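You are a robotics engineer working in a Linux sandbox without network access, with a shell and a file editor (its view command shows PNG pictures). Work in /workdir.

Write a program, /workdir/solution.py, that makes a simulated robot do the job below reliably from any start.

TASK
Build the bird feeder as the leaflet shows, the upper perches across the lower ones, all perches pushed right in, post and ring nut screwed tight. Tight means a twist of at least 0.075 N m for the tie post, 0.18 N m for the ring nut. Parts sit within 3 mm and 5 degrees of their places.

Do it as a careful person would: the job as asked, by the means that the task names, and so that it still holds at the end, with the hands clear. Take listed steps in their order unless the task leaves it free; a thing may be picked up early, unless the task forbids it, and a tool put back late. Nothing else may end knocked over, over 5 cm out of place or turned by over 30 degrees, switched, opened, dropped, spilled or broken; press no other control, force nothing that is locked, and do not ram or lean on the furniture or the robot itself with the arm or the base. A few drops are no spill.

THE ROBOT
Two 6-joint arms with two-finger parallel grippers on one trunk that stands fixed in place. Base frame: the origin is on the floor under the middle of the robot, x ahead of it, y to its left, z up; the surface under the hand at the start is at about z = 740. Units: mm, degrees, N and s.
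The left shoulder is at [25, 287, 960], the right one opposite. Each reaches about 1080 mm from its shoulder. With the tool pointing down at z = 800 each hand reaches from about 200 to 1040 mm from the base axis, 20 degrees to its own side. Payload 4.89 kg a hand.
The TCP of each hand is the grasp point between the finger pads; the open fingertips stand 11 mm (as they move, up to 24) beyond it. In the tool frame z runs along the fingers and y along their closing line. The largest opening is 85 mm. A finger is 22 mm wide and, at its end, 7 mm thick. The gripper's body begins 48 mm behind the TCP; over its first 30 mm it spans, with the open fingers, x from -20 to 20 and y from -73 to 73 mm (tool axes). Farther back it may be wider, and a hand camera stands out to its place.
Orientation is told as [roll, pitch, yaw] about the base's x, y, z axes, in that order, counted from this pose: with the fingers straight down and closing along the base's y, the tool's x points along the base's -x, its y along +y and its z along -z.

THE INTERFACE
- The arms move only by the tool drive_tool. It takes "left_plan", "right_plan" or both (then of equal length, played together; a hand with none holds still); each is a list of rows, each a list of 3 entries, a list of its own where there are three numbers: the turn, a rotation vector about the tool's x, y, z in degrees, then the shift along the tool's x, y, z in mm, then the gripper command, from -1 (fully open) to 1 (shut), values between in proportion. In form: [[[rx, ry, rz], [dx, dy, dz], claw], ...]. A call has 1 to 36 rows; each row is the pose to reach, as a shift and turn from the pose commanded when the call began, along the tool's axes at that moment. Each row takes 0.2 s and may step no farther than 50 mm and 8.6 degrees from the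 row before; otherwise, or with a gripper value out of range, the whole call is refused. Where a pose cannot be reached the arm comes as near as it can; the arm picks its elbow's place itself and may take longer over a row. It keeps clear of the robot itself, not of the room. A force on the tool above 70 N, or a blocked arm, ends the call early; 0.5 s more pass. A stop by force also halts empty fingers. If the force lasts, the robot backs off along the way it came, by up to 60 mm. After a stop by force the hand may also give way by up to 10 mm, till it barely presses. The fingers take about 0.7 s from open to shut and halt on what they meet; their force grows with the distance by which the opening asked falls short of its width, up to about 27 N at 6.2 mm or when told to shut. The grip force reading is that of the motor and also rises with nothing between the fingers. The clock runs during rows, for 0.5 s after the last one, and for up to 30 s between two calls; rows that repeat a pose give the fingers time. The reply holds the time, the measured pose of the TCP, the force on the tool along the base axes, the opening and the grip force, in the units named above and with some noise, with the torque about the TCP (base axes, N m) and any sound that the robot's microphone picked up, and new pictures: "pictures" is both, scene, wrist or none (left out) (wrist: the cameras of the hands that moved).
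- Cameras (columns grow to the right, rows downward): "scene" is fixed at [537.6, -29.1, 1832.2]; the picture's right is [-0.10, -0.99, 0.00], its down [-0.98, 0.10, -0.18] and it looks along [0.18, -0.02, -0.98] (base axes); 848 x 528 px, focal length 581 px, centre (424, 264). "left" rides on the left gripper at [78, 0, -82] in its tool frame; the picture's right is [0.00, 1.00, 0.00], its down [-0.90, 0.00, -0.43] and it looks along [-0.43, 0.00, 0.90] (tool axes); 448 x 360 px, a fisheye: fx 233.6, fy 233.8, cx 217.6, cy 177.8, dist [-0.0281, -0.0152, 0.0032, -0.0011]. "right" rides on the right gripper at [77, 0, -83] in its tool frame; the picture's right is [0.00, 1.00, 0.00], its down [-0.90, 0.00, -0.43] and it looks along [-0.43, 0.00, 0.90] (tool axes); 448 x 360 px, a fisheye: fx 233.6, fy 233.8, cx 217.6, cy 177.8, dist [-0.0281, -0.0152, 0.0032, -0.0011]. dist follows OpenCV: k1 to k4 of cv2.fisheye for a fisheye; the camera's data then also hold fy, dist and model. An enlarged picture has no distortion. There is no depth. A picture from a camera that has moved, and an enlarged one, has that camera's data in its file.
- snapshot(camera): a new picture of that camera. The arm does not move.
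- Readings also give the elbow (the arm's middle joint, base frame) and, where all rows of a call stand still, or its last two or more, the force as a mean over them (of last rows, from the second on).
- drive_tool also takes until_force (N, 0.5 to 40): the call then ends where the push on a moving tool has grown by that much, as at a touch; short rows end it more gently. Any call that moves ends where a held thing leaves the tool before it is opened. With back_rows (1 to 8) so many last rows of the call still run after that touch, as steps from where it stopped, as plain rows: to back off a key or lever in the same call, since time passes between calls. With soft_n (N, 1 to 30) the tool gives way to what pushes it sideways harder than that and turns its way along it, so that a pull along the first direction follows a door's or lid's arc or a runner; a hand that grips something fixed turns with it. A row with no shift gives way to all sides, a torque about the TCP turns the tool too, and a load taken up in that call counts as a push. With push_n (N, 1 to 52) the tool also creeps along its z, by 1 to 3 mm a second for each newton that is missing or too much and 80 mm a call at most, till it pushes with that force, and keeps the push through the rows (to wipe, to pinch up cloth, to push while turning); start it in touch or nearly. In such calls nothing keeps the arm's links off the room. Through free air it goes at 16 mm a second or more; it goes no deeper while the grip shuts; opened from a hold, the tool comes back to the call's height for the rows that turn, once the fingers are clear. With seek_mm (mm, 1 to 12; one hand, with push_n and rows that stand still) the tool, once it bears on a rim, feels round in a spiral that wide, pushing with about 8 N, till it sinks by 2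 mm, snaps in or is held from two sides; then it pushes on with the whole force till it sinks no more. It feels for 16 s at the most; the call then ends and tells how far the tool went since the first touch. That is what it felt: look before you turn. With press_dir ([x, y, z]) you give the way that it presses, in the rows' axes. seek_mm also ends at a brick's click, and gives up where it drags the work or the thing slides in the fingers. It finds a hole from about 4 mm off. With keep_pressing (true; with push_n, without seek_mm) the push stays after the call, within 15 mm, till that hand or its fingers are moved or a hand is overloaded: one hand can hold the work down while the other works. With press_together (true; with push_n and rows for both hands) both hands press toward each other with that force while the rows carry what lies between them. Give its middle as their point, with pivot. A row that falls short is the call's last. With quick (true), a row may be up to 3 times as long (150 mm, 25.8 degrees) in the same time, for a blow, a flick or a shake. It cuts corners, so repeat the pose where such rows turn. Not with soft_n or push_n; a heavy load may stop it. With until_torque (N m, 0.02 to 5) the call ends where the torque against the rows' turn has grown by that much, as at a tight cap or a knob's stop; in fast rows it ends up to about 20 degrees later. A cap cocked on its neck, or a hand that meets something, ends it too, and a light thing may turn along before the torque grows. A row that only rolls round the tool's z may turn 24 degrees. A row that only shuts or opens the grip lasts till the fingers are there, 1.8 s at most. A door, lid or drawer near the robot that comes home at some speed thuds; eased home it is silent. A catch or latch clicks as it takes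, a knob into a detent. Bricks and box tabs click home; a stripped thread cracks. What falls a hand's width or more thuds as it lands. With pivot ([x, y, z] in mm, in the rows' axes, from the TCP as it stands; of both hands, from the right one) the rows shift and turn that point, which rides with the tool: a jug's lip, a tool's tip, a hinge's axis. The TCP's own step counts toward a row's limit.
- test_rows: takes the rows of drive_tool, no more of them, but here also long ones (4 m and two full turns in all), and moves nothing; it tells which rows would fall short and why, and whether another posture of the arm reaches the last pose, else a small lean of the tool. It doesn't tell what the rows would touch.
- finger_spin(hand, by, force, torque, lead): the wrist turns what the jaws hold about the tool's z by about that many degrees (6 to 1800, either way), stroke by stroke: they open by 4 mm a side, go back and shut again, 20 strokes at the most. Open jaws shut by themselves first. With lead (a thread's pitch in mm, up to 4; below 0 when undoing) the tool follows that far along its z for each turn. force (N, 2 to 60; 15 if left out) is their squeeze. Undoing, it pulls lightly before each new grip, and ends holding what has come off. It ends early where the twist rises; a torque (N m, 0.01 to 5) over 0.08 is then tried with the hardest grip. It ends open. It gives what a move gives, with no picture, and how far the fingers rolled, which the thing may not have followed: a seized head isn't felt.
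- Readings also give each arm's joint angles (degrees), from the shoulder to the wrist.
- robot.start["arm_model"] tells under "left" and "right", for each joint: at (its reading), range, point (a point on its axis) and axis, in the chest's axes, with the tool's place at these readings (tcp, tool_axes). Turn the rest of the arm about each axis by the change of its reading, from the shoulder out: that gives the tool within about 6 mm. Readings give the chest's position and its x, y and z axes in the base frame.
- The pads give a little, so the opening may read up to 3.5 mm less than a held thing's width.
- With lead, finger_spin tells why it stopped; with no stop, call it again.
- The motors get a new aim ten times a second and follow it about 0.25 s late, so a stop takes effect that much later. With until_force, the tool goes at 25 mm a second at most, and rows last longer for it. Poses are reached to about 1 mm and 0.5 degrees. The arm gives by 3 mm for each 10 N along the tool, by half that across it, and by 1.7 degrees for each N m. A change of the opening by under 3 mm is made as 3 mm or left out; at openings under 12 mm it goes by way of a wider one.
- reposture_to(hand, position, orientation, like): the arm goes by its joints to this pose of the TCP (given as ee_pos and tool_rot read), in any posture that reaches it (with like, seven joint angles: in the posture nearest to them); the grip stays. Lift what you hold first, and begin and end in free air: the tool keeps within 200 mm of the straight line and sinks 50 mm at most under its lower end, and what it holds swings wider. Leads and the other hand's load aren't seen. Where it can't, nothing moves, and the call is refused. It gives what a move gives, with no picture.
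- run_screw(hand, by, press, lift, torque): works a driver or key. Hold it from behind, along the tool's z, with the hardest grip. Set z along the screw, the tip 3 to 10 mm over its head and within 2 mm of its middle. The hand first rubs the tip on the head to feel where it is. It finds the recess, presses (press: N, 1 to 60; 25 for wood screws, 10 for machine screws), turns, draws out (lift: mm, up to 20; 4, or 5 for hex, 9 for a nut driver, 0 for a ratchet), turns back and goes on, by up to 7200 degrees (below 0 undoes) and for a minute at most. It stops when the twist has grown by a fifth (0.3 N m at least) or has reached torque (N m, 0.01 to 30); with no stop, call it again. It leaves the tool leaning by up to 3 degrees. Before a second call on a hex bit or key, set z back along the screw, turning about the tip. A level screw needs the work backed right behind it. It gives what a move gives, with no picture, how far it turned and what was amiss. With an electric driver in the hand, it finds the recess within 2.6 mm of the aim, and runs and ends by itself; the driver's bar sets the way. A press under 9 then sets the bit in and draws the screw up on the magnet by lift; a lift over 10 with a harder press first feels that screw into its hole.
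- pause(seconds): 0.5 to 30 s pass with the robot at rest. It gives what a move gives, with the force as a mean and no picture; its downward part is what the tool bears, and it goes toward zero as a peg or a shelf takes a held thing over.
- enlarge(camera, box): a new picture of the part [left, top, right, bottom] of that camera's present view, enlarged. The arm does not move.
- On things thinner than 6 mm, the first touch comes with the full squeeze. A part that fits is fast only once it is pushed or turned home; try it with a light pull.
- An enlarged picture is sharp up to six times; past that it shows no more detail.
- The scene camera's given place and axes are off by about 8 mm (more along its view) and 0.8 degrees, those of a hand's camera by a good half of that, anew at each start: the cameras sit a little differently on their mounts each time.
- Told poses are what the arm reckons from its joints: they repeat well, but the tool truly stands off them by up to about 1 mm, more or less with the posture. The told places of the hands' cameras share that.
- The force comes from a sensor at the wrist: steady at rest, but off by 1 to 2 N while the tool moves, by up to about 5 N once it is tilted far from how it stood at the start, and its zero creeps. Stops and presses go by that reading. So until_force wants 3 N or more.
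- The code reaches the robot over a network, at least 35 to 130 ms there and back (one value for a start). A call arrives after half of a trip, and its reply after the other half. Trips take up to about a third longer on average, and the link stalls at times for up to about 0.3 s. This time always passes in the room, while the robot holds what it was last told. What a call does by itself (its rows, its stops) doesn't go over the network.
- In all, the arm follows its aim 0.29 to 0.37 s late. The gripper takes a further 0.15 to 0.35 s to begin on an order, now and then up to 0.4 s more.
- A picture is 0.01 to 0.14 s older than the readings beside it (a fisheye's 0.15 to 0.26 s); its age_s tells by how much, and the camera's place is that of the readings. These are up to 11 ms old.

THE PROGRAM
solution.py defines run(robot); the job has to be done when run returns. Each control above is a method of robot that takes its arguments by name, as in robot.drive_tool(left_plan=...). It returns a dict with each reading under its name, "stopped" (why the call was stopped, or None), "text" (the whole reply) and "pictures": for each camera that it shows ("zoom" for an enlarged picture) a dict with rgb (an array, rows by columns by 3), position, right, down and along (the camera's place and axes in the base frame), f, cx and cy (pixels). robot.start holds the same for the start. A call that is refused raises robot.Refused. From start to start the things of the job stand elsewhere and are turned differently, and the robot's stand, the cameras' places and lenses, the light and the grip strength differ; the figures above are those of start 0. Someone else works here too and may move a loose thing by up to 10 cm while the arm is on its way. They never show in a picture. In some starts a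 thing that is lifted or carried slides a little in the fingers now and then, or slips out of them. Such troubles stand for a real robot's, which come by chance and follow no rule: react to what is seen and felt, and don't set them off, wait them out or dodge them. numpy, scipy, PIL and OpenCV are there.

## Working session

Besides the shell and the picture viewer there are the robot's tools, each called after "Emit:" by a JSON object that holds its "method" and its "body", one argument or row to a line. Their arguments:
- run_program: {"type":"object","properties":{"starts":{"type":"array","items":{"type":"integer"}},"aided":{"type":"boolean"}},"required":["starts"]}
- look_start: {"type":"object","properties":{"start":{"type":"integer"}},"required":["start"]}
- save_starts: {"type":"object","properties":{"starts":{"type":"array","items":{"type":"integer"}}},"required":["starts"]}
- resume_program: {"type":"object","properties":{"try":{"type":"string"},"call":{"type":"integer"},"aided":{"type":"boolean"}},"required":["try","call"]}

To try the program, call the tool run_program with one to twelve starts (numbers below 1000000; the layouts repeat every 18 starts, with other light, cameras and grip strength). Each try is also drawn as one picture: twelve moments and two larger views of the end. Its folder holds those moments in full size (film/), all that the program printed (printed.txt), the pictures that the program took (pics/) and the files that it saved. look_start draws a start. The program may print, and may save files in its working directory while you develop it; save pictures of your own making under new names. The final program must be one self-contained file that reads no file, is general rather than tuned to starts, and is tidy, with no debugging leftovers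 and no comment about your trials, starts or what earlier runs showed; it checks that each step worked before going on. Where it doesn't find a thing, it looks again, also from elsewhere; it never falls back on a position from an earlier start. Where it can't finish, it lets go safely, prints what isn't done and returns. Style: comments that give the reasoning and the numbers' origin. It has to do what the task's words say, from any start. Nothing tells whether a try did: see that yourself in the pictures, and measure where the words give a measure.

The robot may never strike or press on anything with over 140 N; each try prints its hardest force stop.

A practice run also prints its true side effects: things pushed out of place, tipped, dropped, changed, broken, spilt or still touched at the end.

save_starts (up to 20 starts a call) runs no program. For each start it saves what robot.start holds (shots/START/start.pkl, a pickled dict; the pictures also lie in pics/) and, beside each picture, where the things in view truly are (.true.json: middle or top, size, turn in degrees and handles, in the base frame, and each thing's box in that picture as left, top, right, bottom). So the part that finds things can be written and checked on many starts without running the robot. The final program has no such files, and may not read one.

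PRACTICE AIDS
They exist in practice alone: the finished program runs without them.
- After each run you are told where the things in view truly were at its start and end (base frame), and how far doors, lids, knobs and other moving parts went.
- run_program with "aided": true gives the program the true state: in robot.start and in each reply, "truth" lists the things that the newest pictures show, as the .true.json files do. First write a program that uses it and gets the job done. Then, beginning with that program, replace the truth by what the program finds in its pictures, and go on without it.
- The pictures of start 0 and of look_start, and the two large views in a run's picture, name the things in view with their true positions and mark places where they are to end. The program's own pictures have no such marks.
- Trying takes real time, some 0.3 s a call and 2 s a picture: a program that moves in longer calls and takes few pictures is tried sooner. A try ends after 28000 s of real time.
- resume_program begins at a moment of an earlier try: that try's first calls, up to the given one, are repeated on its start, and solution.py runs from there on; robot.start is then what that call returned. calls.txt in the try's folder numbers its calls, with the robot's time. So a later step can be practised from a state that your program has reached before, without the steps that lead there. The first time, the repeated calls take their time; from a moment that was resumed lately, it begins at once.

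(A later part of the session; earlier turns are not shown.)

```bash
cd /workdir && cat src/h_job.py; cat dev/relay.py
```

```text
# ------------------------------------------------------------------- the job
# Places are in the dish's axes, as the parts' sizes stack up.

POST_TOP = 250
THREAD = 4.5  # the post and the nut slide on till this far from home, and have to be turned from there
# The task asks for 0.075 and 0.18 N m; a third more, or a little over, leaves room for the sensor's error.
TORQUE = {POST: .11, NUT: .24}


class Job(Hands):
    def aim(self, arm, offset):
        """The tool's pose that has the held part at an offset from its goal."""
        return self.dish.pose @ shift(offset) @ arm.goal @ inv(arm.hold)

    def short_of(self, arm, out):
        """How far the held part still is from its goal, along the way out."""
        middle = arm.load.kind.shape.middle
        return float((apply(inv(self.dish.pose) @ arm.load.pose, middle) - apply(arm.goal, middle)) @ out)

    def bring(self, kind, homes, out, clear, arms):
        """Fetches a part and brings it clear mm out from one of its homes; returns the arm, or None if it had to be relaid."""
        homes = [home @ S for home in homes for S in kind.alike]

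        def site_for(arm):
            way = [shift(self.dish.pose[:3, :3] @ out * d) for d in np.linspace(0, clear, int(clear / 30) + 2)]
            return Site([self.dish.pose @ home for home in homes], way, self.room(arm))

        arm, plan = self.fetch(kind, arms, site_for)
        if arm:
            arm.goal = homes[plan[3][0]]
            self.travel(arm, self.aim(arm, out * clear))
            self.look_at_load(arm)
        return arm

    def push_in(self, arm, out, gate, seat, forces, host):
        """Moves the load home from gate mm out, where it meets its host; it is in once it is within seat mm.

        forces: the pushes to try in turn, once it has entered.
        """
        for tries in range(4):
            if tries:
                arm.feel(self.aim(arm, out * (gate + 5)), 10, 3)
                self.look_at_load(arm)
            self.look_at_feeder(arm, host, 1.5)
            arm.move(self.aim(arm, out * (gate + 3)))
            for force in forces:
                # The arm gives by 3 mm for each 10 N, so it aims that much and some more beyond the seat.
                arm.feel(self.aim(arm, out * -(2 + .4 * force)), force, 1.5)
                if tries and self.short_of(arm, out) > max(gate - 3, seat):
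                    arm.seek(self.dish.pose[:3, :3] @ -out, 1 + tries, 10)
                left = self.short_of(arm, out)
                _log("   left", round(left, 1), force)
                if out[2] > .5 and left < -3.2:
                    break  # it came down beside its host
                if left < seat:
                    return
                if left > gate - 3:
                    break  # it has not entered
        raise Trouble(f"the {arm.load.kind.name} does not go home")

    def thread(self, arm, entry, gate):
        """Lowers the load over the post's tip, which it meets at most entry mm above its home, down to its host."""
        post = self.built(POST)[0]
        arm.move(self.aim(arm, Z * (entry + 5)))
        self.look_at_feeder(arm, post, 1.5, apply(post.pose, Z * 215), 30)
        arm.move(self.aim(arm, Z * (entry + 4)))
        if arm.feel(self.aim(arm, Z * (gate + 5)), 5, 5) > 2:
            arm.seek(-Z, 3, 8)
            if self.short_of(arm, Z) > gate + 7 and arm.feel(self.aim(arm, Z * (gate + 5)), 5, 5) > 2:
                raise Trouble(f"the {arm.load.kind.name} caught on the post")
        self.look_at_load(arm)

    def build_in(self, arm):
        arm.load.home = arm.goal
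        self.set_feeder(self.dish.pose)
        self.let_go(arm)

    def withdraw(self, arm, out, clear):
        """Takes the load out again the way it came; if it is stuck, it is left for the check to judge."""
        way = self.dish.pose[:3, :3] @ out * (clear - self.short_of(arm, out))
        if not arm.is_empty and arm.feel(shift(way) @ arm.tool, 12, 5) > 5:
            self.build_in(arm)

    def put_on(self, kind, homes, host, entry, gate, arms, seat=1.2):
        """Lowers a part onto the feeder. entry, gate: heights over home where it passes the post's tip, and meets its host."""
        arm = self.bring(kind, homes, Z, max(entry, gate) + 15, arms)
        if arm:
            self.look_at_dish(arm)
            try:
                if entry > gate:
                    self.thread(arm, entry, gate)
                self.push_in(arm, Z, gate, seat, (8,) if kind in TORQUE else (8, 20, 35), host)
            except Trouble:
                self.withdraw(arm, Z, max(entry, gate) + 15)
                raise
            self.build_in(arm)
        return arm

    def amiss(self, arm, thing, out, limit=2.4):
        """Looks at a part that was let go. None if it sits at home; else its pose, askew or more than limit mm out."""
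        shape = thing.kind.shape
        for looks in range(3):
            if looks or arm is None:
                self.free_feeder()
                arm = arm or self.nearer_arm(thing.middle)
                views = self.views_of(arm, thing.middle, 190)
                if not len(views):
                    raise Trouble(f"the {thing.kind.name} cannot be viewed")
                self.travel(arm, views[np.abs(farness(views, arm.tool) - 1.5).argmin()])
            self.look_at_dish(arm)
            # The post's height shows only at its upper end.
            spot = apply(thing.pose, Z * 205) if thing.kind is POST else thing.middle
            picture = arm.picture(spot, min(shape.radius, 70) + 12)
            frame = pose(self.dish.pose[:3, :3], spot)
            home, along, askew = (self.refit(picture, thing, sigma, frame, [arm]) for sigma in (
                [.6, .6, .6, .5, .5, .5], np.r_[.6 + 3 * np.abs(out), .5, .5, .5], [3, 3, 5, 5, 5, 5 + 5 * looks]))
            _log("   check", thing.kind.name, [(round(f.score, 2), six(inv(frame) @ f.pose @ inv(thing.pose) @ frame)) for f in (home, along, askew)])
            # A fit with more freedom always scores a little higher, so it has to win clearly. A perch cannot sit askew.
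            if askew.score > max(home.score, along.score, LIKELY) + .08 and thing.kind is not PERCH:
                if not near_alike(thing.kind, askew.pose, thing.pose, 2.5, 4):
                    return askew.pose
            best = along if along.score > home.score + .02 else home
            if best.holds:
                return best.pose if (apply(best.pose, shape.middle) - thing.middle) @ frame[:3, :3] @ out > limit else None
        self.lose(thing)
        raise Trouble(f"the {thing.kind.name} is not in its place")

    def unchecked(self, kind):
        return next((thing for thing in self.built(kind) if not thing.done), None)

    def fit(self, kind, *how):
        """Puts a part on, as put_on does, and makes sure that it has gone right down. If not, it counts as loose again."""
        arm = None if self.unchecked(kind) else self.put_on(kind, *how)
        thing = self.unchecked(kind)
        if thing:
            seen = self.amiss(arm, thing, Z)
            if seen is not None:
                thing.home, thing.pose = None, seen
                raise Trouble(f"the {kind.name} does not sit right")
            thing.done = True

    def screw_on(self, kind, home, host, gate, handles):
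        """Sets a part on its thread and spins it tight, while the left hand keeps the feeder from turning along.

        It meets the thread gate mm above home, and slides on it to within THREAD mm.
        """
        arm, at, grasp = self.right, self.dish.pose @ home, SPIN_GRASP[kind]
        sweep = [arm_cloud(RIGHT, at @ turn(Z * a) @ grasp[0][0], grasp[1][0] + OPEN)[::3] for a in range(0, 360, 30)]
        sweep.append(apply(at, kind.shape.skin))
        thing = self.unchecked(kind)
        if not thing:
            self.steady(handles, sweep)
            if not self.put_on(kind, [shift(Z * THREAD) @ home], host, 0, gate - THREAD, [arm], 3.7):
                return
        # Only that it stands there matters as yet.
        self.amiss(None if thing else arm, self.unchecked(kind), Z)
        thing = self.unchecked(kind)
        self.steady(handles, sweep)
        # The wrist starts in the middle of its range, to have room for long strokes.
        self.hold_feeder(arm, thing, grasp, cost=lambda tools: np.abs(joints_for(arm.side, tools)[:, 5]) / 30)
        for _ in range(6):
            reply = arm.read(self.robot.finger_spin(hand=arm.name, by=1800, force=20, torque=TORQUE[kind], lead=1))
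            if reply["stopped"]:
                break
        thing.home = home
        self.set_feeder(self.dish.pose)
        self.let_go(arm)
        self.free_feeder()
        seen = self.amiss(arm, thing, Z)
        if seen is not None:
            thing.home = shift(Z * (seen - thing.pose)[2, 3]) @ home
        if seen is not None or "torque asked for" not in (reply["stopped"] or ""):
            raise Trouble(f"the {kind.name} is not tight yet")
        thing.done = True

    # -- the leaflet's steps

    def set_dish(self):
        """Step 1. The dish goes to bare table, square to the robot, as near to both arms as there is room for."""
        table = self.table
        points = np.vstack([thing.cloud for thing in self.things if thing is not self.dish])
        grid = table.grid[..., :2]
        own = np.abs(apply(inv(self.dish.pose), table.grid)[..., :2]).max(2) < 80
        before = table.front - grid[..., 0]
        # Its corners sweep a circle of 95 mm when it is turned, which may stand out over the table's edge.
        free = depth_in((table.bare | own | (before > -10)) & (before < 22))
        apart = cKDTree(points[::5, :2]).query(grid, distance_upper_bound=160)[0]
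        cost = 8 * np.maximum(105 - np.minimum(free, apart), 0) + .1 * norm(grid - self.dish.pose[:2, 3], axis=2)
        # Parts that are left beside it need room for a finger, and what slips near it should not fall off the table.
        cost += 1.5 * np.maximum(140 - apart, 0) + .5 * np.maximum(130 + before, 0)
        # The right hand has to reach over the finished feeder to spin the nut, which it does up to 838 mm out.
        left, right = (norm(grid - PAN[:2] * [1, side], axis=2) for side in (LEFT, RIGHT))
        cost += np.maximum(np.maximum(left, right + 20), 780) + 10 * np.maximum(right - 815, 0)
        place = self.place = grid[np.unravel_index(cost.argmin(), cost.shape)]
        passed = cKDTree(np.linspace(self.dish.pose[:2, 3], place, 20)).query(points[:, :2])[0] < 100
        lift = points[passed, 2].max(initial=TRAY) + 5 - TABLE
        self.move_feeder(self.dish, grasps_of(DISH), round(six(self.dish.pose)[5] / 90) * 90, lift)
        self.dish.done = True

    def fit_post(self):
        """Step 2. The stud stands 12 mm high."""
        self.screw_on(POST, shift(Z * 16), self.dish, 12, [self.dish])

    def fit_collar(self, storey):
        """Steps 3 and 7."""
        if storey == 0:
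            homes, host = [shift(Z * 18) @ turn(Z * a) for a in (0, 90)], self.dish
        else:
            host = self.built(COLLAR)[0]
            homes = [shift(Z * 88) @ host.home @ turn(Z * 90)]
        self.fit(COLLAR, homes, host, POST_TOP - homes[0][2, 3], 8, self.arms)

    def open_side(self, kind, storey, side):
        """Turns a slotted wall that still lacks a part of this kind to an arm; returns its collar and its axes (x outward)."""
        collar = self.built(COLLAR)[storey]
        walls = [collar.home @ S for S in COLLAR.alike]
        taken = [thing.home[:3, 3] for thing in self.built(kind) if thing.done]
        walls = [W for W in walls if all(norm(place - apply(W, [45, 0, 30])) > 35 for place in taken)]
        wall = max(walls, key=lambda W: side * (self.dish.pose @ W)[1, 0])
        self.face(wall[:3, 0], side)
        return collar, wall

    def fit_port(self, storey):
        """Steps 4 and 8."""
        collar, wall = self.open_side(PORT, storey, LEFT)
        self.fit(PORT, [wall @ shift([33.17, 0, 41.55])], collar, 28, 28, [self.left])

    def fit_perch(self, storey):
        """Steps 5 and 9. The left hand holds the collar against the push."""
        collar, wall = self.open_side(PERCH, storey, RIGHT)
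        arm, out, home = self.right, wall[:3, 0], wall @ shift([49, 0, 17.7])
        self.steady([collar], height=TABLE + home[2, 3])
        perch = self.unchecked(PERCH)
        if perch:
            self.hold_feeder(arm, perch, grasps_of(PERCH))
        elif self.bring(PERCH, [home], out, 30, [arm]):
            try:
                self.push_in(arm, out, 17, 2, (6, 20, 35), self.dish)
            except Trouble:
                self.withdraw(arm, out, 30)
                raise
        else:
            return
        # A firm push makes sure that it is right in; a firmer one if it was seen to stand out.
        arm.feel(shift(self.dish.pose[:3, :3] @ out * -25) @ arm.tool, 35 if perch else 18, 1.5)
        if perch:
            self.let_go(arm)
        else:
            self.build_in(arm)
        self.free_feeder()
        # Seen aslant, its sag in the hole passes for up to 3 mm of length, so that the firmer push counts for more.
        self.unchecked(PERCH).done = self.amiss(arm, self.unchecked(PERCH), out, 5 if perch else 2.4) is None

    def fit_tube(self, storey):
        """Steps 6 and 10."""
        host = self.built(COLLAR)[storey]
        home = shift(Z * 56) @ host.home
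        self.fit(TUBE, [home], host, POST_TOP - home[2, 3], 8, self.arms)

    def fit_roof(self):
        """Step 11."""
        self.fit(ROOF, [shift(Z * 195)], self.dish, POST_TOP - 195, 7, self.arms[::-1], 2.5)

    def fit_washer(self):
        """Step 12."""
        self.fit(WASHER, [shift(Z * 231)], self.built(ROOF)[0], POST_TOP - 231, POST_TOP - 231, self.arms[::-1])

    def fit_nut(self):
        """Step 13."""
        self.screw_on(NUT, shift(Z * 240), self.built(WASHER)[0], POST_TOP - 240, self.built(COLLAR) + self.built(TUBE))

    def steps_left(self):
        """(name, action) of the steps that are still to do, in the leaflet's order."""
        steps = [(DISH, self.set_dish), (POST, self.fit_post)]
        for storey in (0, 1):
            steps += [(kind, partial(action, storey)) for kind, action in (
                (COLLAR, self.fit_collar), (PORT, self.fit_port), (PORT, self.fit_port),
                (PERCH, self.fit_perch), (PERCH, self.fit_perch), (TUBE, self.fit_tube))]
        steps += [(ROOF, self.fit_roof), (WASHER, self.fit_washer), (NUT, self.fit_nut)]
        left = [] if self.calibrated else [("first look", self.first_look)]
        for k, (kind, action) in enumerate(steps):
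            number = sum(earlier is kind for earlier, _ in steps[:k + 1])
            if sum(thing.done for thing in self.built(kind)) < number:
                left.append((kind.name + (f" {number}" if kind.count > 1 else ""), action))
        return left

    def recover(self):
        """After trouble: empties the hands and looks over the table again."""
        for arm in self.arms:
            arm.read(self.robot.pause(seconds=.5))
            if arm.load and arm.is_empty:
                if arm.goal is not None and norm((arm.load.pose - self.dish.pose @ arm.goal)[:2, 3]) < 20:
                    # It slipped over its place and may have fallen in; the check will tell.
                    self.build_in(arm)
                else:
                    self.lose(arm.load)
                    self.let_go(arm)
        self.free_feeder()
        for arm in self.arms:
            if arm.load:
                # Left in the hand it would be carried off the table, and a new grip may be a better one.
                self.lay(arm)
        if self.calibrated:
            self.survey()

    def finish(self):
        """Leaves the hands empty and clear of the work."""
        self.free_feeder()
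        for arm in self.arms:
            if arm.load:
                arm.feel(shift(Z * (TABLE - arm.load.lowest)) @ arm.tool, 4, 5)
                self.let_go(arm)
        if self.table:
            for arm in self.arms:
                self.travel(arm, parking(arm))

    def work(self, rounds=14):
        """Does the next step; tells whether it got done in so many rounds."""
        name, troubled, self.laid = self.steps_left()[0][0], False, []
        for _ in range(rounds):
            try:
                if troubled:
                    self.recover()
                troubled = False
                self.steps_left()[0][1]()
            except (Trouble, self.robot.Refused) as trouble:
                print(f"{name}: {trouble}")
                troubled = True
            if name not in dict(self.steps_left()):
                return True
        return False
"""relay.py RUN STEP [n] [seed]: planning only; the step's part is dropped every way up at random places"""
from ck import *
import lab, traceback, builtins
lab._log=lambda *a:None
class Rob:
    class Refused(Exception): pass
    def __init__(s,j):
        s.job=j; s.w={}; s.rep={'stopped':None}
        for a in j.arms: s.put(a.name,a.side,a.tool,a.gap)
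    def put(s,nm,sd,T,g):
        q=joints_for(sd,T); q=np.nan_to_num(q)
        s.rep.update({nm+'_ee_pos':T[:3,3],nm+'_tool_rot':Rotation.from_matrix(T[:3,:3]@DOWN).as_euler('xyz',degrees=True),nm+'_finger_gap':g,nm+'_joint angles':np.insert(q,2,0),nm+'_contact_force':np.zeros(3),nm+'_wrist_torque':np.zeros(3)})
    def drive_tool(s,**kw):
        nm='left' if 'left_plan' in kw else 'right'; sd=1 if nm=='left' else -1
        T0=pose(Rotation.from_euler('xyz',s.rep[nm+'_tool_rot'],degrees=True).as_matrix()@DOWN,s.rep[nm+'_ee_pos']); P=T0
        for r,d,c in kw[nm+'_plan']:
            T=T0@pose(rot(r),d); D=six(inv(P)@T); assert norm(D[:3])<=50 and norm(D[3:])<=8.6,D; P=T
        a=s.job.left if sd==1 else s.job.right
        if kw.get('until_force') and a.load and a.load.home is None:
            L=T@a.hold; low=apply(L,a.load.kind.shape.corners)[:,2].min(); fl=floor_at(s.job,apply(L,a.load.kind.shape.middle))
            if low<fl: T=shift(Z*(fl-low))@T
        T=T@motion(RNG.normal(0,[.3,.3,.3,.2,.2,.2]))
        g=(1-c)*42.5; s.put(nm,sd,T,g if g>0 else s.w[nm]); return dict(s.rep)
    def finger_spin(s,**k): return {**s.rep,"stopped":"torque asked for","text":""}
    def pause(s,**k): return dict(s.rep)
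def floor_at(j,p):
    t=j.table; return TABLE if t.bare[int((p[0]-t.xs[0])/4),int((p[1]-t.ys[0])/4)] else TRAY
class M(Job):
    def amiss(s,*a): return None
    def push_in(s,arm,*a): arm.move(s.aim(arm,Z*0))
    def scout(s,kind): raise KeyError('given up')
    def survey(s): pass
    def look_at_part(s,arm,t): t.measured=True
    def look_at_feeder(s,*a): pass
    def look_at_dish(s,*a): pass
    def look_at_load(s,*a): pass
    def close_on(s,arm,tool,width): s.robot.w[arm.name]=width; Job.close_on(s,arm,tool,width)
    def lay(s,arm,site=None):
        t=arm.load; Job.lay(s,arm,site); s.trace.append(f"{arm.name[0]}{t.pose[2,:3].round().astype(int).tolist()}@{t.middle[:2].round().astype(int).tolist()}".replace(' ',''))
RNG=np.random.default_rng(int(sys.argv[4]) if len(sys.argv)>4 else 0)
run,step=sys.argv[1],int(sys.argv[2]); n=int(sys.argv[3]) if len(sys.argv)>3 else 1
from ov import overviews,stitch
table=Table([stitch(g) for g in overviews(run)[2:4]])
name=load(run,step).steps_left()[0][0]; kind=[k for k in KINDS if name.startswith(k.name)][0]
ups=kind.ups[1:] if kind is POST else kind.ups
for up in ups*n:
    j=load(run,step); j.__class__=M; j.table.bare=table.bare; j.robot=Rob(j); j.trace=[]
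    for a in j.arms: a.robot=j.robot
    if j.steadying: j.free_feeder()
    j.things+=j.cradles()
    for t in j.loose(kind): j.things.remove(t)
    pts=np.vstack([t.cloud[::3] for t in j.things]); tree=cKDTree(pts[:,:2]); side=1 if kind in (PORT,COLLAR,TUBE) else -1
    while True:
        p=np.array([j.table.front+RNG.uniform(40,330),j.dish.middle[1]+side*RNG.uniform(-100,420),0])
        T=shift(p)@turn(Z*RNG.uniform(0,360))@resting_poses(kind,up,floor_at(j,p))[0]; t=Thing(kind,T)
        if tree.query(t.cloud[:,:2])[0].min()>15 and t.cloud[:,0].min()>j.table.front: break
    j.things.append(t); t0=time.time(); msgs=[]; lab.print=lambda *a: msgs.append(a[0][:70])
    try: ok=j.work(8)
    except KeyError: ok=False
    print('ok  ' if ok else 'FAIL',name,up.round(1),(p[:2]).round(),round(six(T)[5]),' '.join(j.trace),msgs or '',f'{time.time()-t0:.0f}s',flush=True)
```

```bash
cd /workdir && cat src/c_vision.py
```

```text
# -------------------------------------------------------------------- vision
# A part is located by laying the lines of its shape onto the edges in a picture.

TABLE, TRAY, RACK_TOP = 740, 749, 756  # heights of what the parts lie on
SINK = 950  # a little above the rim of the sink beside the table
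LIKELY, SURE = .3, .47  # fits of the right part score from 0.4 to 0.8, those on mere clutter up to about 0.3


def sample(image, xy):
    return cv2.remap(image, np.ascontiguousarray(xy, np.float32), None, cv2.INTER_LINEAR)


class Picture:
    """A picture without distortion, with its camera's pose (x right, y down, z along the view). Pure black is unseen."""

    def __init__(self, rgb, camera, f, centre):
        self.rgb, self.camera, self.f, self.centre = rgb, camera, f, np.asarray(centre, float)
        self.eye = camera[:3, 3]
        self.size = np.array(rgb.shape[1::-1])
        self.cells = {}

    @staticmethod
    def told(data):
        axes = Rotation.from_matrix(np.c_[data["right"], data["down"], data["along"]]).as_matrix()
        return Picture(np.maximum(data["rgb"], 1), pose(axes, data["position"]), data["f"], [data["cx"] - .5, data["cy"] - .5])

    @staticmethod
    def stitched(tiles):
        """Pictures from one place, as one that looks straight down on the table at 2.2 pixels per mm, about their own."""
        def rays(picture):
            return np.c_[picture.f * np.eye(3, 2), np.r_[picture.centre, 1]] @ picture.camera[:3, :3].T

        eye = tiles[0].eye
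        whole = Picture(np.zeros((1400, 2400, 3)), pose(np.c_[-Y, -X, -Z], eye), 2.2 * (eye[2] - TABLE), [1200, 1200])
        total = np.zeros((1400, 2400, 4), np.float32)
        for tile in tiles:
            # The tiles fade into each other, or their seams would pass for edges.
            weight = np.outer(*(np.bartlett(n) ** 4 for n in tile.size[::-1]))[..., None]
            layers = (np.dstack([tile.rgb, np.ones(weight.shape)]) * weight).astype(np.float32)
            total += cv2.warpPerspective(layers, rays(whole) @ np.linalg.inv(rays(tile)), tuple(whole.size))
        whole.rgb = (total[..., :3] / (total[..., 3:] + 1e-30)).round().astype(np.uint8)
        return whole

    def less(self, shape, T):
        """The picture with what a shape hides marked as unseen."""
        return Picture(self.rgb * ~self.silhouette(shape, T, 1)[..., None], self.camera, self.f, self.centre)

    @cached_property
    def seen(self):
        return cv2.erode(self.rgb[..., 1], np.ones((7, 7))) > 0

    def seen_from(self, camera):
        return Picture(self.rgb, camera, self.f, self.centre)

    def project(self, points):
        p = apply(inv(self.camera), points)
        return p[..., :2] / np.maximum(p[..., 2:], 1) * self.f + self.centre

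    def scale(self, point):
        """Pixels per mm at a point."""
        return self.f / max(apply(inv(self.camera), point)[2], 1)

    def at_height(self, xy, z):
        ray = np.r_[(np.asarray(xy) - self.centre) / self.f, 1] @ self.camera[:3, :3].T
        return self.eye + ray * (z - self.eye[2]) / ray[2]

    def around(self, point, radius):
        """The cut-out that shows what is within radius of a point."""
        middle, half = np.clip(self.project(point), 0, self.size), radius * self.scale(point) + 8
        (left, top), (right, bottom) = np.clip([middle - half, middle + half], 0, self.size).astype(int)
        return Picture(self.rgb[top:bottom, left:right], self.camera, self.f, self.centre - [left, top])

    def shrunk(self, times):
        times = max(1, round(times))
        rgb = cv2.resize(self.rgb, None, fx=1 / times, fy=1 / times, interpolation=cv2.INTER_AREA)
        return Picture(rgb, self.camera, self.f / times, (self.centre + .5) / times - .5)

    @cached_property
    def coarse(self):
        """The picture at about a pixel per mm of the table."""
        return self.shrunk(self.scale(self.at_height(self.size / 2, TRAY)))

    @cached_property
    def steepness(self):
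        """For each pixel, the sine of the angle at which it looks down."""
        rays = np.dstack(np.meshgrid(*(np.arange(n) - c for n, c in zip(self.size, self.centre)), self.f))
        return -unit(rays) @ self.camera[2, :3]

    def silhouette(self, shape, T, margin=0):
        mask = np.zeros(self.rgb.shape[:2], np.uint8)
        width = round(2 * margin * self.scale(T[:3, 3]))
        for corners in shape.solids:
            hull = cv2.convexHull(self.project(apply(T, corners)).round().astype(np.int32))
            cv2.fillConvexPoly(mask, hull, 1)
            if width:
                cv2.polylines(mask, [hull], True, 1, width)
        return mask > 0

    def without(self, known):
        """The picture with the edges of known things, given as (shape, pose), wiped out."""
        copy, free = self.seen_from(self.camera), np.ones(self.rgb.shape[:2], bool)
        for shape, T in known:
            if not shape.clear:
                free &= ~self.silhouette(shape, T, 1)
        gx, gy, grain = self.slopes
        copy.slopes = gx * free[..., None], gy * free[..., None], grain
        return copy

    @cached_property
    def slopes(self):
        """Colour gradients, and their usual size. The root makes the grain equal in light and shade."""
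        tone = cv2.GaussianBlur(np.sqrt(self.rgb.astype(np.float32) + 10), (0, 0), .9)
        gx, gy = (cv2.Sobel(tone, cv2.CV_32F, *d, scale=1 / 8) * self.seen[..., None] for d in ((1, 0), (0, 1)))
        return gx, gy, float(np.median(np.sqrt((gx ** 2 + gy ** 2).sum(2))[self.seen | ~self.seen.any()])) + .005

    @cached_property
    def colours(self):
        """Masks by colour. Hues are log ratios to green, set so that the table's wood reads alike in any light."""
        tone = np.log(cv2.blur(self.rgb, (3, 3)).astype(np.float32) + 4)
        light = tone[..., 1]
        red, blue = tone[..., 0] - light, tone[..., 2] - light
        wood = (red > 0) & (blue > -.75) & (blue < -.12)
        if wood.mean() > .1:
            # Under a warm light the walls and the floor pass as well; the wood is the yellower half.
            wood &= blue < blue[wood].mean()
            red, blue = red - np.median(red[wood]) + .17, blue - np.median(blue[wood]) - .37
        around = cv2.resize(cv2.medianBlur(cv2.resize(self.rgb[..., 1], (128, 128)), 15), tuple(self.size))
        green, yellow = (red < -.15) & (blue < -.1), (red > -.05) & (blue < -.8)
        masks = {"green": green, "yellow": yellow, "wood": (red > 0) & (blue < -.19) & ~yellow,
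                 "black": (light < np.log(around + 4.0) - .4) & ~green & ~yellow,
                 "white": (blue > -.19) & (light > np.median(light) - .2) & ~green, "any": ~green & ~yellow,
                 "grey": blue > -.09, "tan": (red > 0) & (blue < -.09) & ~yellow}
        return {name: mask & self.seen for name, mask in masks.items()}

    def coloured(self, kind, T, known):
        """The shares that have a part's colour: of its silhouette, and of a rim round that, less what is known."""
        inner, outer = (self.silhouette(kind.shape, T, margin) for margin in (0, 8))
        for other, at in known:
            outer &= ~self.silhouette(other, at, 2)
        return [self.colours[kind.colour][area].sum() / (area.sum() + 1) for area in (inner, outer & ~inner)]

    def lines(self, shape, T, blockers=(), every=1):
        """The shape's line points that show: place, pixel, direction across the line, pixels per mm of shift."""
        points, directions = shape.outline(apply(inv(T), self.eye), every)
        points = apply(T, points)
        xy = self.project(points)
        normals = np.cross(directions @ T[:3, :3].T, unit(points - self.eye))
        keep = (xy > 3).all(1) & (xy < self.size - 4).all(1) & (norm(normals, axis=1) > .25)
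        keep[keep] = self.seen[tuple(xy[keep].astype(int).T[::-1])]
        for other, at in blockers:
            keep[keep] = ~other.hides(apply(inv(at), points[keep]), apply(inv(at), self.eye))
        points, normals = points[keep], normals[keep]
        across = normals @ self.camera[:3, :2]
        length = norm(across, axis=1, keepdims=True)
        lever = normals / length * self.f / ((points - self.eye) @ self.camera[:3, 2:3])
        return points, xy[keep], across / length, lever

    def edges_near(self, xy, across, reach):
        """Offset, strength (0 to 1) and rise in brightness (-1 to 1) of the best edge within reach pixels of each line point."""
        steps = np.arange(-reach - 1, reach + 2)
        track = xy[:, None] + steps[:, None] * across[:, None]
        along = (across[:, ::-1] * [1, -1])[:, None]
        gx, gy = (sum(sample(g, track + k * along) for k in (-2, 0, 2)) / 3 for g in self.slopes[:2])
        nx, ny = across.T[:, :, None, None]
        slope = gx * nx + gy * ny
        power = norm(slope, axis=2)
        clean = np.maximum(power - norm(gx * ny - gy * nx, axis=2) - self.slopes[2], 0)[:, 1:-1]
        before, here, after = power[:, :-2], power[:, 1:-1], power[:, 2:]
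        peak = (here >= before) & (here > after)
        offset = steps[1:-1] + peak * .5 * (before - after) / np.minimum(before - 2 * here + after, -1e-6)
        strength = peak * clean / (clean + 3 * self.slopes[2])
        best = np.arange(len(xy)), np.argmax(strength * np.exp(-(offset / reach) ** 2), axis=1)
        return offset[best], strength[best], strength[best] * unit(slope[:, 1:-1][best]).sum(1) / np.sqrt(3)

    def edge_cells(self, cell):
        """Edge strength in eight directions, pooled over cells; less its local mean, so clutter does not count."""
        if cell not in self.cells:
            gx, gy, grain = self.slopes
            xx, xy, yy = ((a * b).sum(2) for a, b in ((gx, gx), (gx, gy), (gy, gy)))
            maps = []
            for a in np.arange(8) * np.pi / 8:
                c, s = float(np.cos(a)), float(np.sin(a))
                power = np.maximum(c * c * xx + 2 * c * s * xy + s * s * yy, 0)
                clean = np.maximum(np.sqrt(power) - 1.5 * np.sqrt(np.maximum(xx + yy - power, 0)) - grain, 0)
                clean = cv2.dilate(cv2.blur(clean / (clean + 3 * grain), (3, 3)), np.ones((cell | 1, cell | 1)))
                pooled = cv2.blur(clean, (cell, cell))[cell // 2::cell, cell // 2::cell]
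                maps.append(pooled - .7 * cv2.blur(pooled, (9, 9)))
            self.cells[cell] = np.array(maps)
        return self.cells[cell]

    def votes(self, shape, poses, cell, n, blockers=()):
        """For each pose, how well its lines meet edges when it is slid by up to n cells each way."""
        padded = np.pad(self.edge_cells(cell), ((0, 0), (n, n), (n, n)))
        windows = np.lib.stride_tricks.sliding_window_view(padded, (2 * n + 1, 2 * n + 1), (1, 2))
        for T in poses:
            _, xy, across, _ = self.lines(shape, T, blockers, every=len(shape.points) // 450 + 1)
            direction = np.round(np.arctan2(across[:, 1], across[:, 0]) / np.pi * 8).astype(int) % 8
            u, v = np.minimum((xy + .5) // cell, np.array(windows.shape[2:0:-1]) - 1).astype(int).T
            yield windows[direction, v, u].sum(0) / (len(xy) + 10)

    def search(self, shape, poses, radius, spread, step, blockers=()):
        """Slides each pose over the picture in steps, by up to radius; (vote, pose) at its best place, best first.

        spread (3x3) weighs the shifts in space that would give the same shift in the picture.
        """
        middle = apply(poses[0], shape.middle)
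        cell = max(2, round(step * self.scale(middle)))
        n = int(radius * self.scale(middle) / cell) + 1
        J = (self.project(middle + np.eye(3)) - self.project(middle)).T
        to_space = spread @ J.T @ np.linalg.inv(J @ spread @ J.T)
        found = []
        for T, votes in zip(poses, self.votes(shape, poses, cell, n, blockers)):
            dv, du = np.unravel_index(votes.argmax(), votes.shape)
            found.append((float(votes.max()), shift(to_space @ (np.array([du, dv]) - n) * cell) @ T))
        return sorted(found, key=lambda f: -f[0])

    def likeness(self, shape, poses, height, within):
        """For each pixel, the best vote for one of the poses (with their middle at that height) lying there."""
        cell, n = 2 if shape.radius < 30 else 3, 22  # the perspective is taken to be the same over a tile of n cells each way
        rows, columns = self.edge_cells(cell).shape[1:]
        tiles = list(itertools.product(range(n, rows + n, 2 * n + 1), range(n, columns + n, 2 * n + 1)))
        spots = [self.at_height(np.array([u, v]) * cell, height) for v, u in tiles]
        trials = [(tile, shift(spot * [1, 1, 0]) @ T) for tile, spot in zip(tiles, spots) if within(spot, 70) for T in poses]
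        best = np.zeros((rows + 2 * n + 1, columns + 2 * n + 1), np.float32)
        for ((v, u), _), votes in zip(trials, self.votes(shape, [T for _, T in trials], cell, n)):
            tile = best[v - n:v + n + 1, u - n:u + n + 1]
            np.maximum(tile, votes, out=tile)
        return cv2.resize(best, None, fx=cell, fy=cell)[:self.size[1], :self.size[0]]


class Fit:
    """A shape's pose in a picture, refined from start by least squares on its edges.

    What is known beforehand: the pose is near expected, within sigma (three shifts, three turns) about frame.
    score is the share of the shape's lines that lie on a clear edge; holds tells if that bears the expectation out.
    """

    def __init__(self, picture, shape, start, expected, frame, sigma, blockers=(), reaches=(8, 6, 4, 3, 2, 2)):
        self.pose, self.score, self.merit, self.count, self.holds = start, 0.0, -1.0, 0, False
        # A blurred camera moves edges up to a pixel to their dark side, which would pass for nearness: a seventh unknown.
        prior = np.diag(1 / np.square(np.r_[sigma, .6]))
        for reach in reaches:
            points, xy, across, lever = picture.lines(shape, self.pose, blockers)
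            if len(xy) < 20:
                return
            offset, strength, rise = picture.edges_near(xy, across, reach)
            off = np.r_[six(inv(frame) @ self.pose @ inv(expected) @ frame), 0]
            here = frame @ shift(off[:3])
            lever = lever @ frame[:3, :3]
            J = np.c_[lever, np.radians(np.cross(apply(inv(here), points), lever)), rise]
            step = np.zeros(7)
            for _ in range(4):
                # Neighbouring points share their errors, so each counts for less than its half pixel of scatter.
                w = .4 * strength / (1 + ((offset - J @ step) / (.3 * reach)) ** 2) ** 2
                step = np.linalg.solve(J.T @ (J * w[:, None]) + prior, J.T @ (w * offset) - prior @ off)
            self.pose = about(here, motion(step[:6])) @ self.pose
        self.count = len(xy)
        self.score = float(np.sum(strength * np.exp(-(offset - J @ step) ** 2)) / (len(xy) + 10))
        self.merit = self.score - .004 * float(off @ prior @ off)
        # Near a known pose less evidence is needed, and least for a clear tube, whose inner edges are faint.
        self.holds = self.score > (.16 if shape.clear else .26)


def locate(picture, shape, expected, frame, sigma, blockers=(), tries=24, keep=4):
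    """The best Fit near an expected pose. It starts from many poses, as parallel edges can trap a single start."""
    sigma = np.asarray(sigma, float)
    draws = np.random.default_rng(0).uniform(-1.6, 1.6, (tries, 6)) * sigma
    draws[0] = 0
    spread = frame[:3, :3] @ np.diag(sigma[:3] ** 2) @ frame[:3, :3].T
    poses = [about(frame, motion(d)) @ expected for d in draws]
    found = picture.search(shape, poses, 3.5 * sigma[:3].max(), spread, min(shape.radius / 22, 2), blockers)
    starts = [expected] + [T for _, T in found[:keep]]
    return max((Fit(picture, shape, T, expected, frame, sigma, blockers) for T in starts), key=lambda fit: fit.merit)


def resting_poses(kind, up, floor):
    """The kind lying on a level floor with the given direction up, middle over the origin, in 6 degree steps of turn."""
    lying = turn(unit(np.cross(up, Z) if abs(up[2]) < 1 else X) * angle(up, Z)) @ shift(-kind.shape.middle)
    lying = shift(Z * (floor - apply(lying, kind.shape.corners)[:, 2].min())) @ lying
    repeats = sum(np.allclose(S[:3, :3] @ up, up) for S in kind.alike)
    return [turn(Z * a) @ lying for a in np.arange(0, 360 / repeats, 6 if repeats < ROUND else 360)]


def grounded(kind, T, eye):
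    """One view tells little of a part's distance, so it is slid along the line of sight to a height where it can lie."""
    lowest, sight = apply(T, kind.shape.corners)[:, 2].min(), unit(apply(T, kind.shape.middle) - eye)
    floor = TRAY if kind is FOOT else np.clip(lowest, TABLE, RACK_TOP + 10)
    return shift(sight * (floor - lowest) / min(sight[2], -.3)) @ T


def overlap(a, at_a, b, at_b):
    """Do two shapes claim the same space, or one stand within the other?"""
    apart = norm(apply(at_a, a.middle) - apply(at_b, b.middle))
    if apart > a.radius + b.radius:
        return False
    if a is b and apart < .9 * np.ptp(a.corners, axis=0).min():
        return True
    for shape, other, T in ((a, b, inv(at_b) @ at_a), (b, a, inv(at_a) @ at_b)):
        if np.mean(other.distance(apply(T, shape.points[::7])) < -.5) > .04:
            return True
    return False


def near_alike(kind, A, B, mm, degrees):
    """Are two poses of a part the same, within limits, if its symmetry is allowed for?"""
    if norm(apply(A, kind.shape.middle) - apply(B, kind.shape.middle)) > mm:
        return False
    return any(np.trace((inv(A) @ B @ S)[:3, :3]) > 1 + 2 * np.cos(np.radians(degrees)) for S in kind.alike)


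def recognise(picture, kind, ups, spot, known):
    """The best Fit of a part that lies near a spot with one of the given directions up, or None.

    known: (shape, pose) of what is accounted for. Their edges are no evidence for another part.
    """
    shape = kind.shape
    near = picture.around(spot, 2.1 * shape.radius + 10)
    if near.size.min() < 24:
        return None
    known = [(other, T) for other, T in known if norm(apply(T, other.middle) - spot) < other.radius + 2 * shape.radius + 150]
    near = near.shrunk(near.scale(spot) * shape.radius / 110).without(known)
    blockers = [(other, T) for other, T in known if other.radius > 40 and not other.clear]
    floor = (RACK_TOP if kind is PERCH else TRAY) - 3
    # A part that lies across a tray's rim leans, the more the smaller it is.
    lean, fits = min(22, 600 / shape.radius), []
    for leans in ([Z * 0], [rot(Z * a) @ X * lean for a in range(0, 360, 60)]):
        trials = []
        for up in ups:
            poses = [shift(spot * [1, 1, 0]) @ T for T in resting_poses(kind, up, floor)[::1 + len(leans) // 6]]
            poses = [about(shift(apply(T, shape.middle)), turn(way)) @ T for T in poses for way in leans]
            found, taken = near.search(shape, poses, shape.radius, np.diag([1, 1, 1e-4]), shape.radius / 25), []
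            for vote, T in found[:10]:
                if vote > .75 * found[0][0] and not any(near_alike(kind, T, other, 8, 14) for _, other in taken):
                    taken.append((vote, T))
            trials += taken[:3]
        trials.sort(key=lambda trial: -trial[0])
        for vote, T in trials[:10]:
            if vote < .6 * trials[0][0]:
                break
            for _ in range(2):
                fit = locate(near, shape, T, shift(apply(T, shape.middle)), [3, 3, 5, .4 * lean, .4 * lean, 3], blockers, 30, 2)
                T = fit.pose = grounded(kind, fit.pose, near.eye)
                if fit.score < .2:
                    break
            if fit.count and not any(overlap(shape, T, *other) for other in known):
                shown = fit.count / (len(near.lines(shape, T)[0]) + 1)
                filled, spilt = picture.coarse.coloured(kind, T, known)
                # A plain side of a part fits many things, so a view with few lines counts for less.
                plain = min(len(shape.outline(apply(inv(T), near.eye))[0]) / (.5 * len(shape.points)), 1) ** .6
                fit.merit = fit.score * min(shown / .6, 1) * plain - max(0, .25 - filled)
                # The dark green parts' inner edges hardly show, but their colour is theirs alone.
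                fit.merit += .3 * (filled - spilt - .4) * (kind.colour == "green")
                fits.append(fit)
        if not .25 < max((fit.merit for fit in fits), default=0) < SURE or shape.radius > 90:
            break
    return max(fits, key=lambda fit: fit.merit, default=None)


def find(pictures, kind, wanted, known, within, upset=False):
    """Fits of up to wanted parts of a kind that lie loose in any of the pictures, best first.

    within(point, margin) tells whether a part may lie at a point. upset: one may have fallen or been knocked over.
    """
    shape, fits, smaller = kind.shape, [], [picture.coarse for picture in pictures]
    width = int(min(shape.radius, 60) * smaller[0].scale(smaller[0].at_height(smaller[0].size / 2, TRAY))) | 1
    telling = kind.colour in ("green", "yellow")
    # Edges alone are weak evidence, so a part without a telling colour is first sought as it usually lies.
    for ups, least in [(kind.ups, LIKELY)] if telling else [(kind.ups[:1], LIKELY), (kind.ups[1:] * upset, SURE)]:
        if len(fits) >= wanted or not ups:
            break
        poses = [T for up in ups for T in resting_poses(kind, up, TRAY)]
        height, looks = apply(poses[0], shape.middle)[2], 0
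        lures = [coarse.colours[kind.colour].astype(np.float32) if telling else
                 coarse.without(known).likeness(shape, poses[::1 + len(poses) // 20], height, within) for coarse in smaller]
        # A flat view shows a part's flanks, which lures more than its top does, but it is the worse view.
        for lure, coarse in zip(lures, smaller):
            lure *= coarse.steepness
            for other, T in known:
                lure[coarse.silhouette(other, T, 3 * telling)] = 0
        for _ in range(400):
            heats = np.array([cv2.blur(lure, (width, width)) if telling else lure for lure in lures])
            k, row, column = np.unravel_index(heats.argmax(), heats.shape)
            sure = [(shape, fit.pose) for fit in fits if fit.merit > SURE]
            if len(sure) >= wanted or heats.max() < .04 or looks >= 12 + 4 * wanted:
                break
            spot = smaller[k].at_height([column, row], height)
            looks += within(spot, 20)
            fit = within(spot, 20) and recognise(pictures[k], kind, ups, spot, known + sure)
            if fit and fit.merit > least and within(apply(fit.pose, shape.middle), 10):
                rivals = [other for other in fits if overlap(shape, fit.pose, shape, other.pose)]
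                if all(other.merit < fit.merit for other in rivals):
                    fits = [other for other in fits if other not in rivals] + [fit]
                if fit.merit > SURE and fit in fits:
                    # What was found may be a neighbour of what drew the look, so the spot stays open.
                    for lure, coarse in zip(lures, smaller):
                        lure[coarse.silhouette(shape, fit.pose, 3)] = 0
                    continue
            cv2.circle(lures[k], (int(column), int(row)), int(.7 * width), 0, -1)
    return sorted(fits, key=lambda fit: -fit.merit)[:wanted]


def depth_in(mask):
    """For each cell of the table's grid, how many mm it lies inside a mask."""
    return 4 * cv2.distanceTransform(mask.astype(np.uint8), cv2.DIST_L2, 5)


class Table:
    """The table top, from a left and a right picture of it: its front edge, its ends, and where it is bare.

    The left end is at a wall, the right one at a sink. leaflet is the pose of the card that stands on it.
    """

    def __init__(self, pictures):
        self.xs, self.ys = np.arange(480, 1240, 4.0), np.arange(-800, 800, 4.0)
        self.grid = block(self.xs, self.ys, (0,)).reshape(len(self.xs), -1, 3)

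        def where(colour):
            left, right = (sample(picture.coarse.colours[colour].astype(np.uint8), picture.coarse.project(self.grid + Z * TABLE))
                           for picture in pictures)
            # Seams and knots are no obstacles, hence the median.
            return cv2.medianBlur(np.where(self.grid[..., 1] > 0, left, right), 5) > 0

        wood, tan, grey = where("wood"), where("tan"), where("grey")  # tan takes in the wood's glossy stripes
        # Under a part there is whichever shows nearest to it, wood or tray.
        self.bare = cv2.medianBlur((depth_in(~tan) < depth_in(~grey)).astype(np.uint8), 7) > 0
        # The trays leave a rim of bare wood along the front edge, and the floor before it has none.
        self.front = self.xs[np.argmax(tan[:, np.abs(self.ys) < 400].mean(1) > .6)]
        along = self.ys[wood[(self.xs > self.front) & (self.xs < self.front + 400)].mean(0) > .4]
        if np.ptp(np.r_[along, 0]) < 800 or self.front > 800:
            raise Trouble("the table is not to be made out")
        self.end, self.wall = along.min(), along.max()
        self.leaflet = self._card((where("white") & (self.ys > self.end) & (self.ys < self.wall)).astype(np.float32) - wood)

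    def _card(self, whiteness):
        """Its lower edge is where a band as wide as the card is white, with wood before it and at its ends."""
        band = np.full((13, 113), -.6, np.float32)
        band[:5], band[5:, 4:-4] = -1, 1
        best = (-np.inf,)
        for yaw in range(-25, 26):  # it faces the robot
            turning = cv2.getRotationMatrix2D((200, 130), -yaw, 1)
            scores = cv2.filter2D(cv2.warpAffine(whiteness, turning, whiteness.shape[::-1]), -1, band, anchor=(56, 5))
            row, column = np.unravel_index(scores.argmax(), scores.shape)
            best = max(best, (scores.max(), yaw, *cv2.invertAffineTransform(turning) @ [column, row - .5, 1]))
        _, yaw, column, row = best
        return pose(rot(Z * yaw), [self.xs[0] + 4 * row, self.ys[0] + 4 * column, TABLE])

    def off_ends(self, points):
        """How far points are from the wall and the sink. Both end about level with the table's front edge."""
        x, y, z = np.moveaxis(points, -1, 0)
        return np.maximum(np.minimum(self.wall - y, np.maximum(y - self.end, z - SINK)), self.front - 40 - x)

    def holds(self, point, margin):
        """May a part lie at this point? Not right at the ends, whose lines would pass for a perch or a post."""
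        x, y = point[:2]
        return bool(min(x - self.front, self.front + 560 - x, y - self.end - 50, self.wall - 50 - y) > -margin)
```

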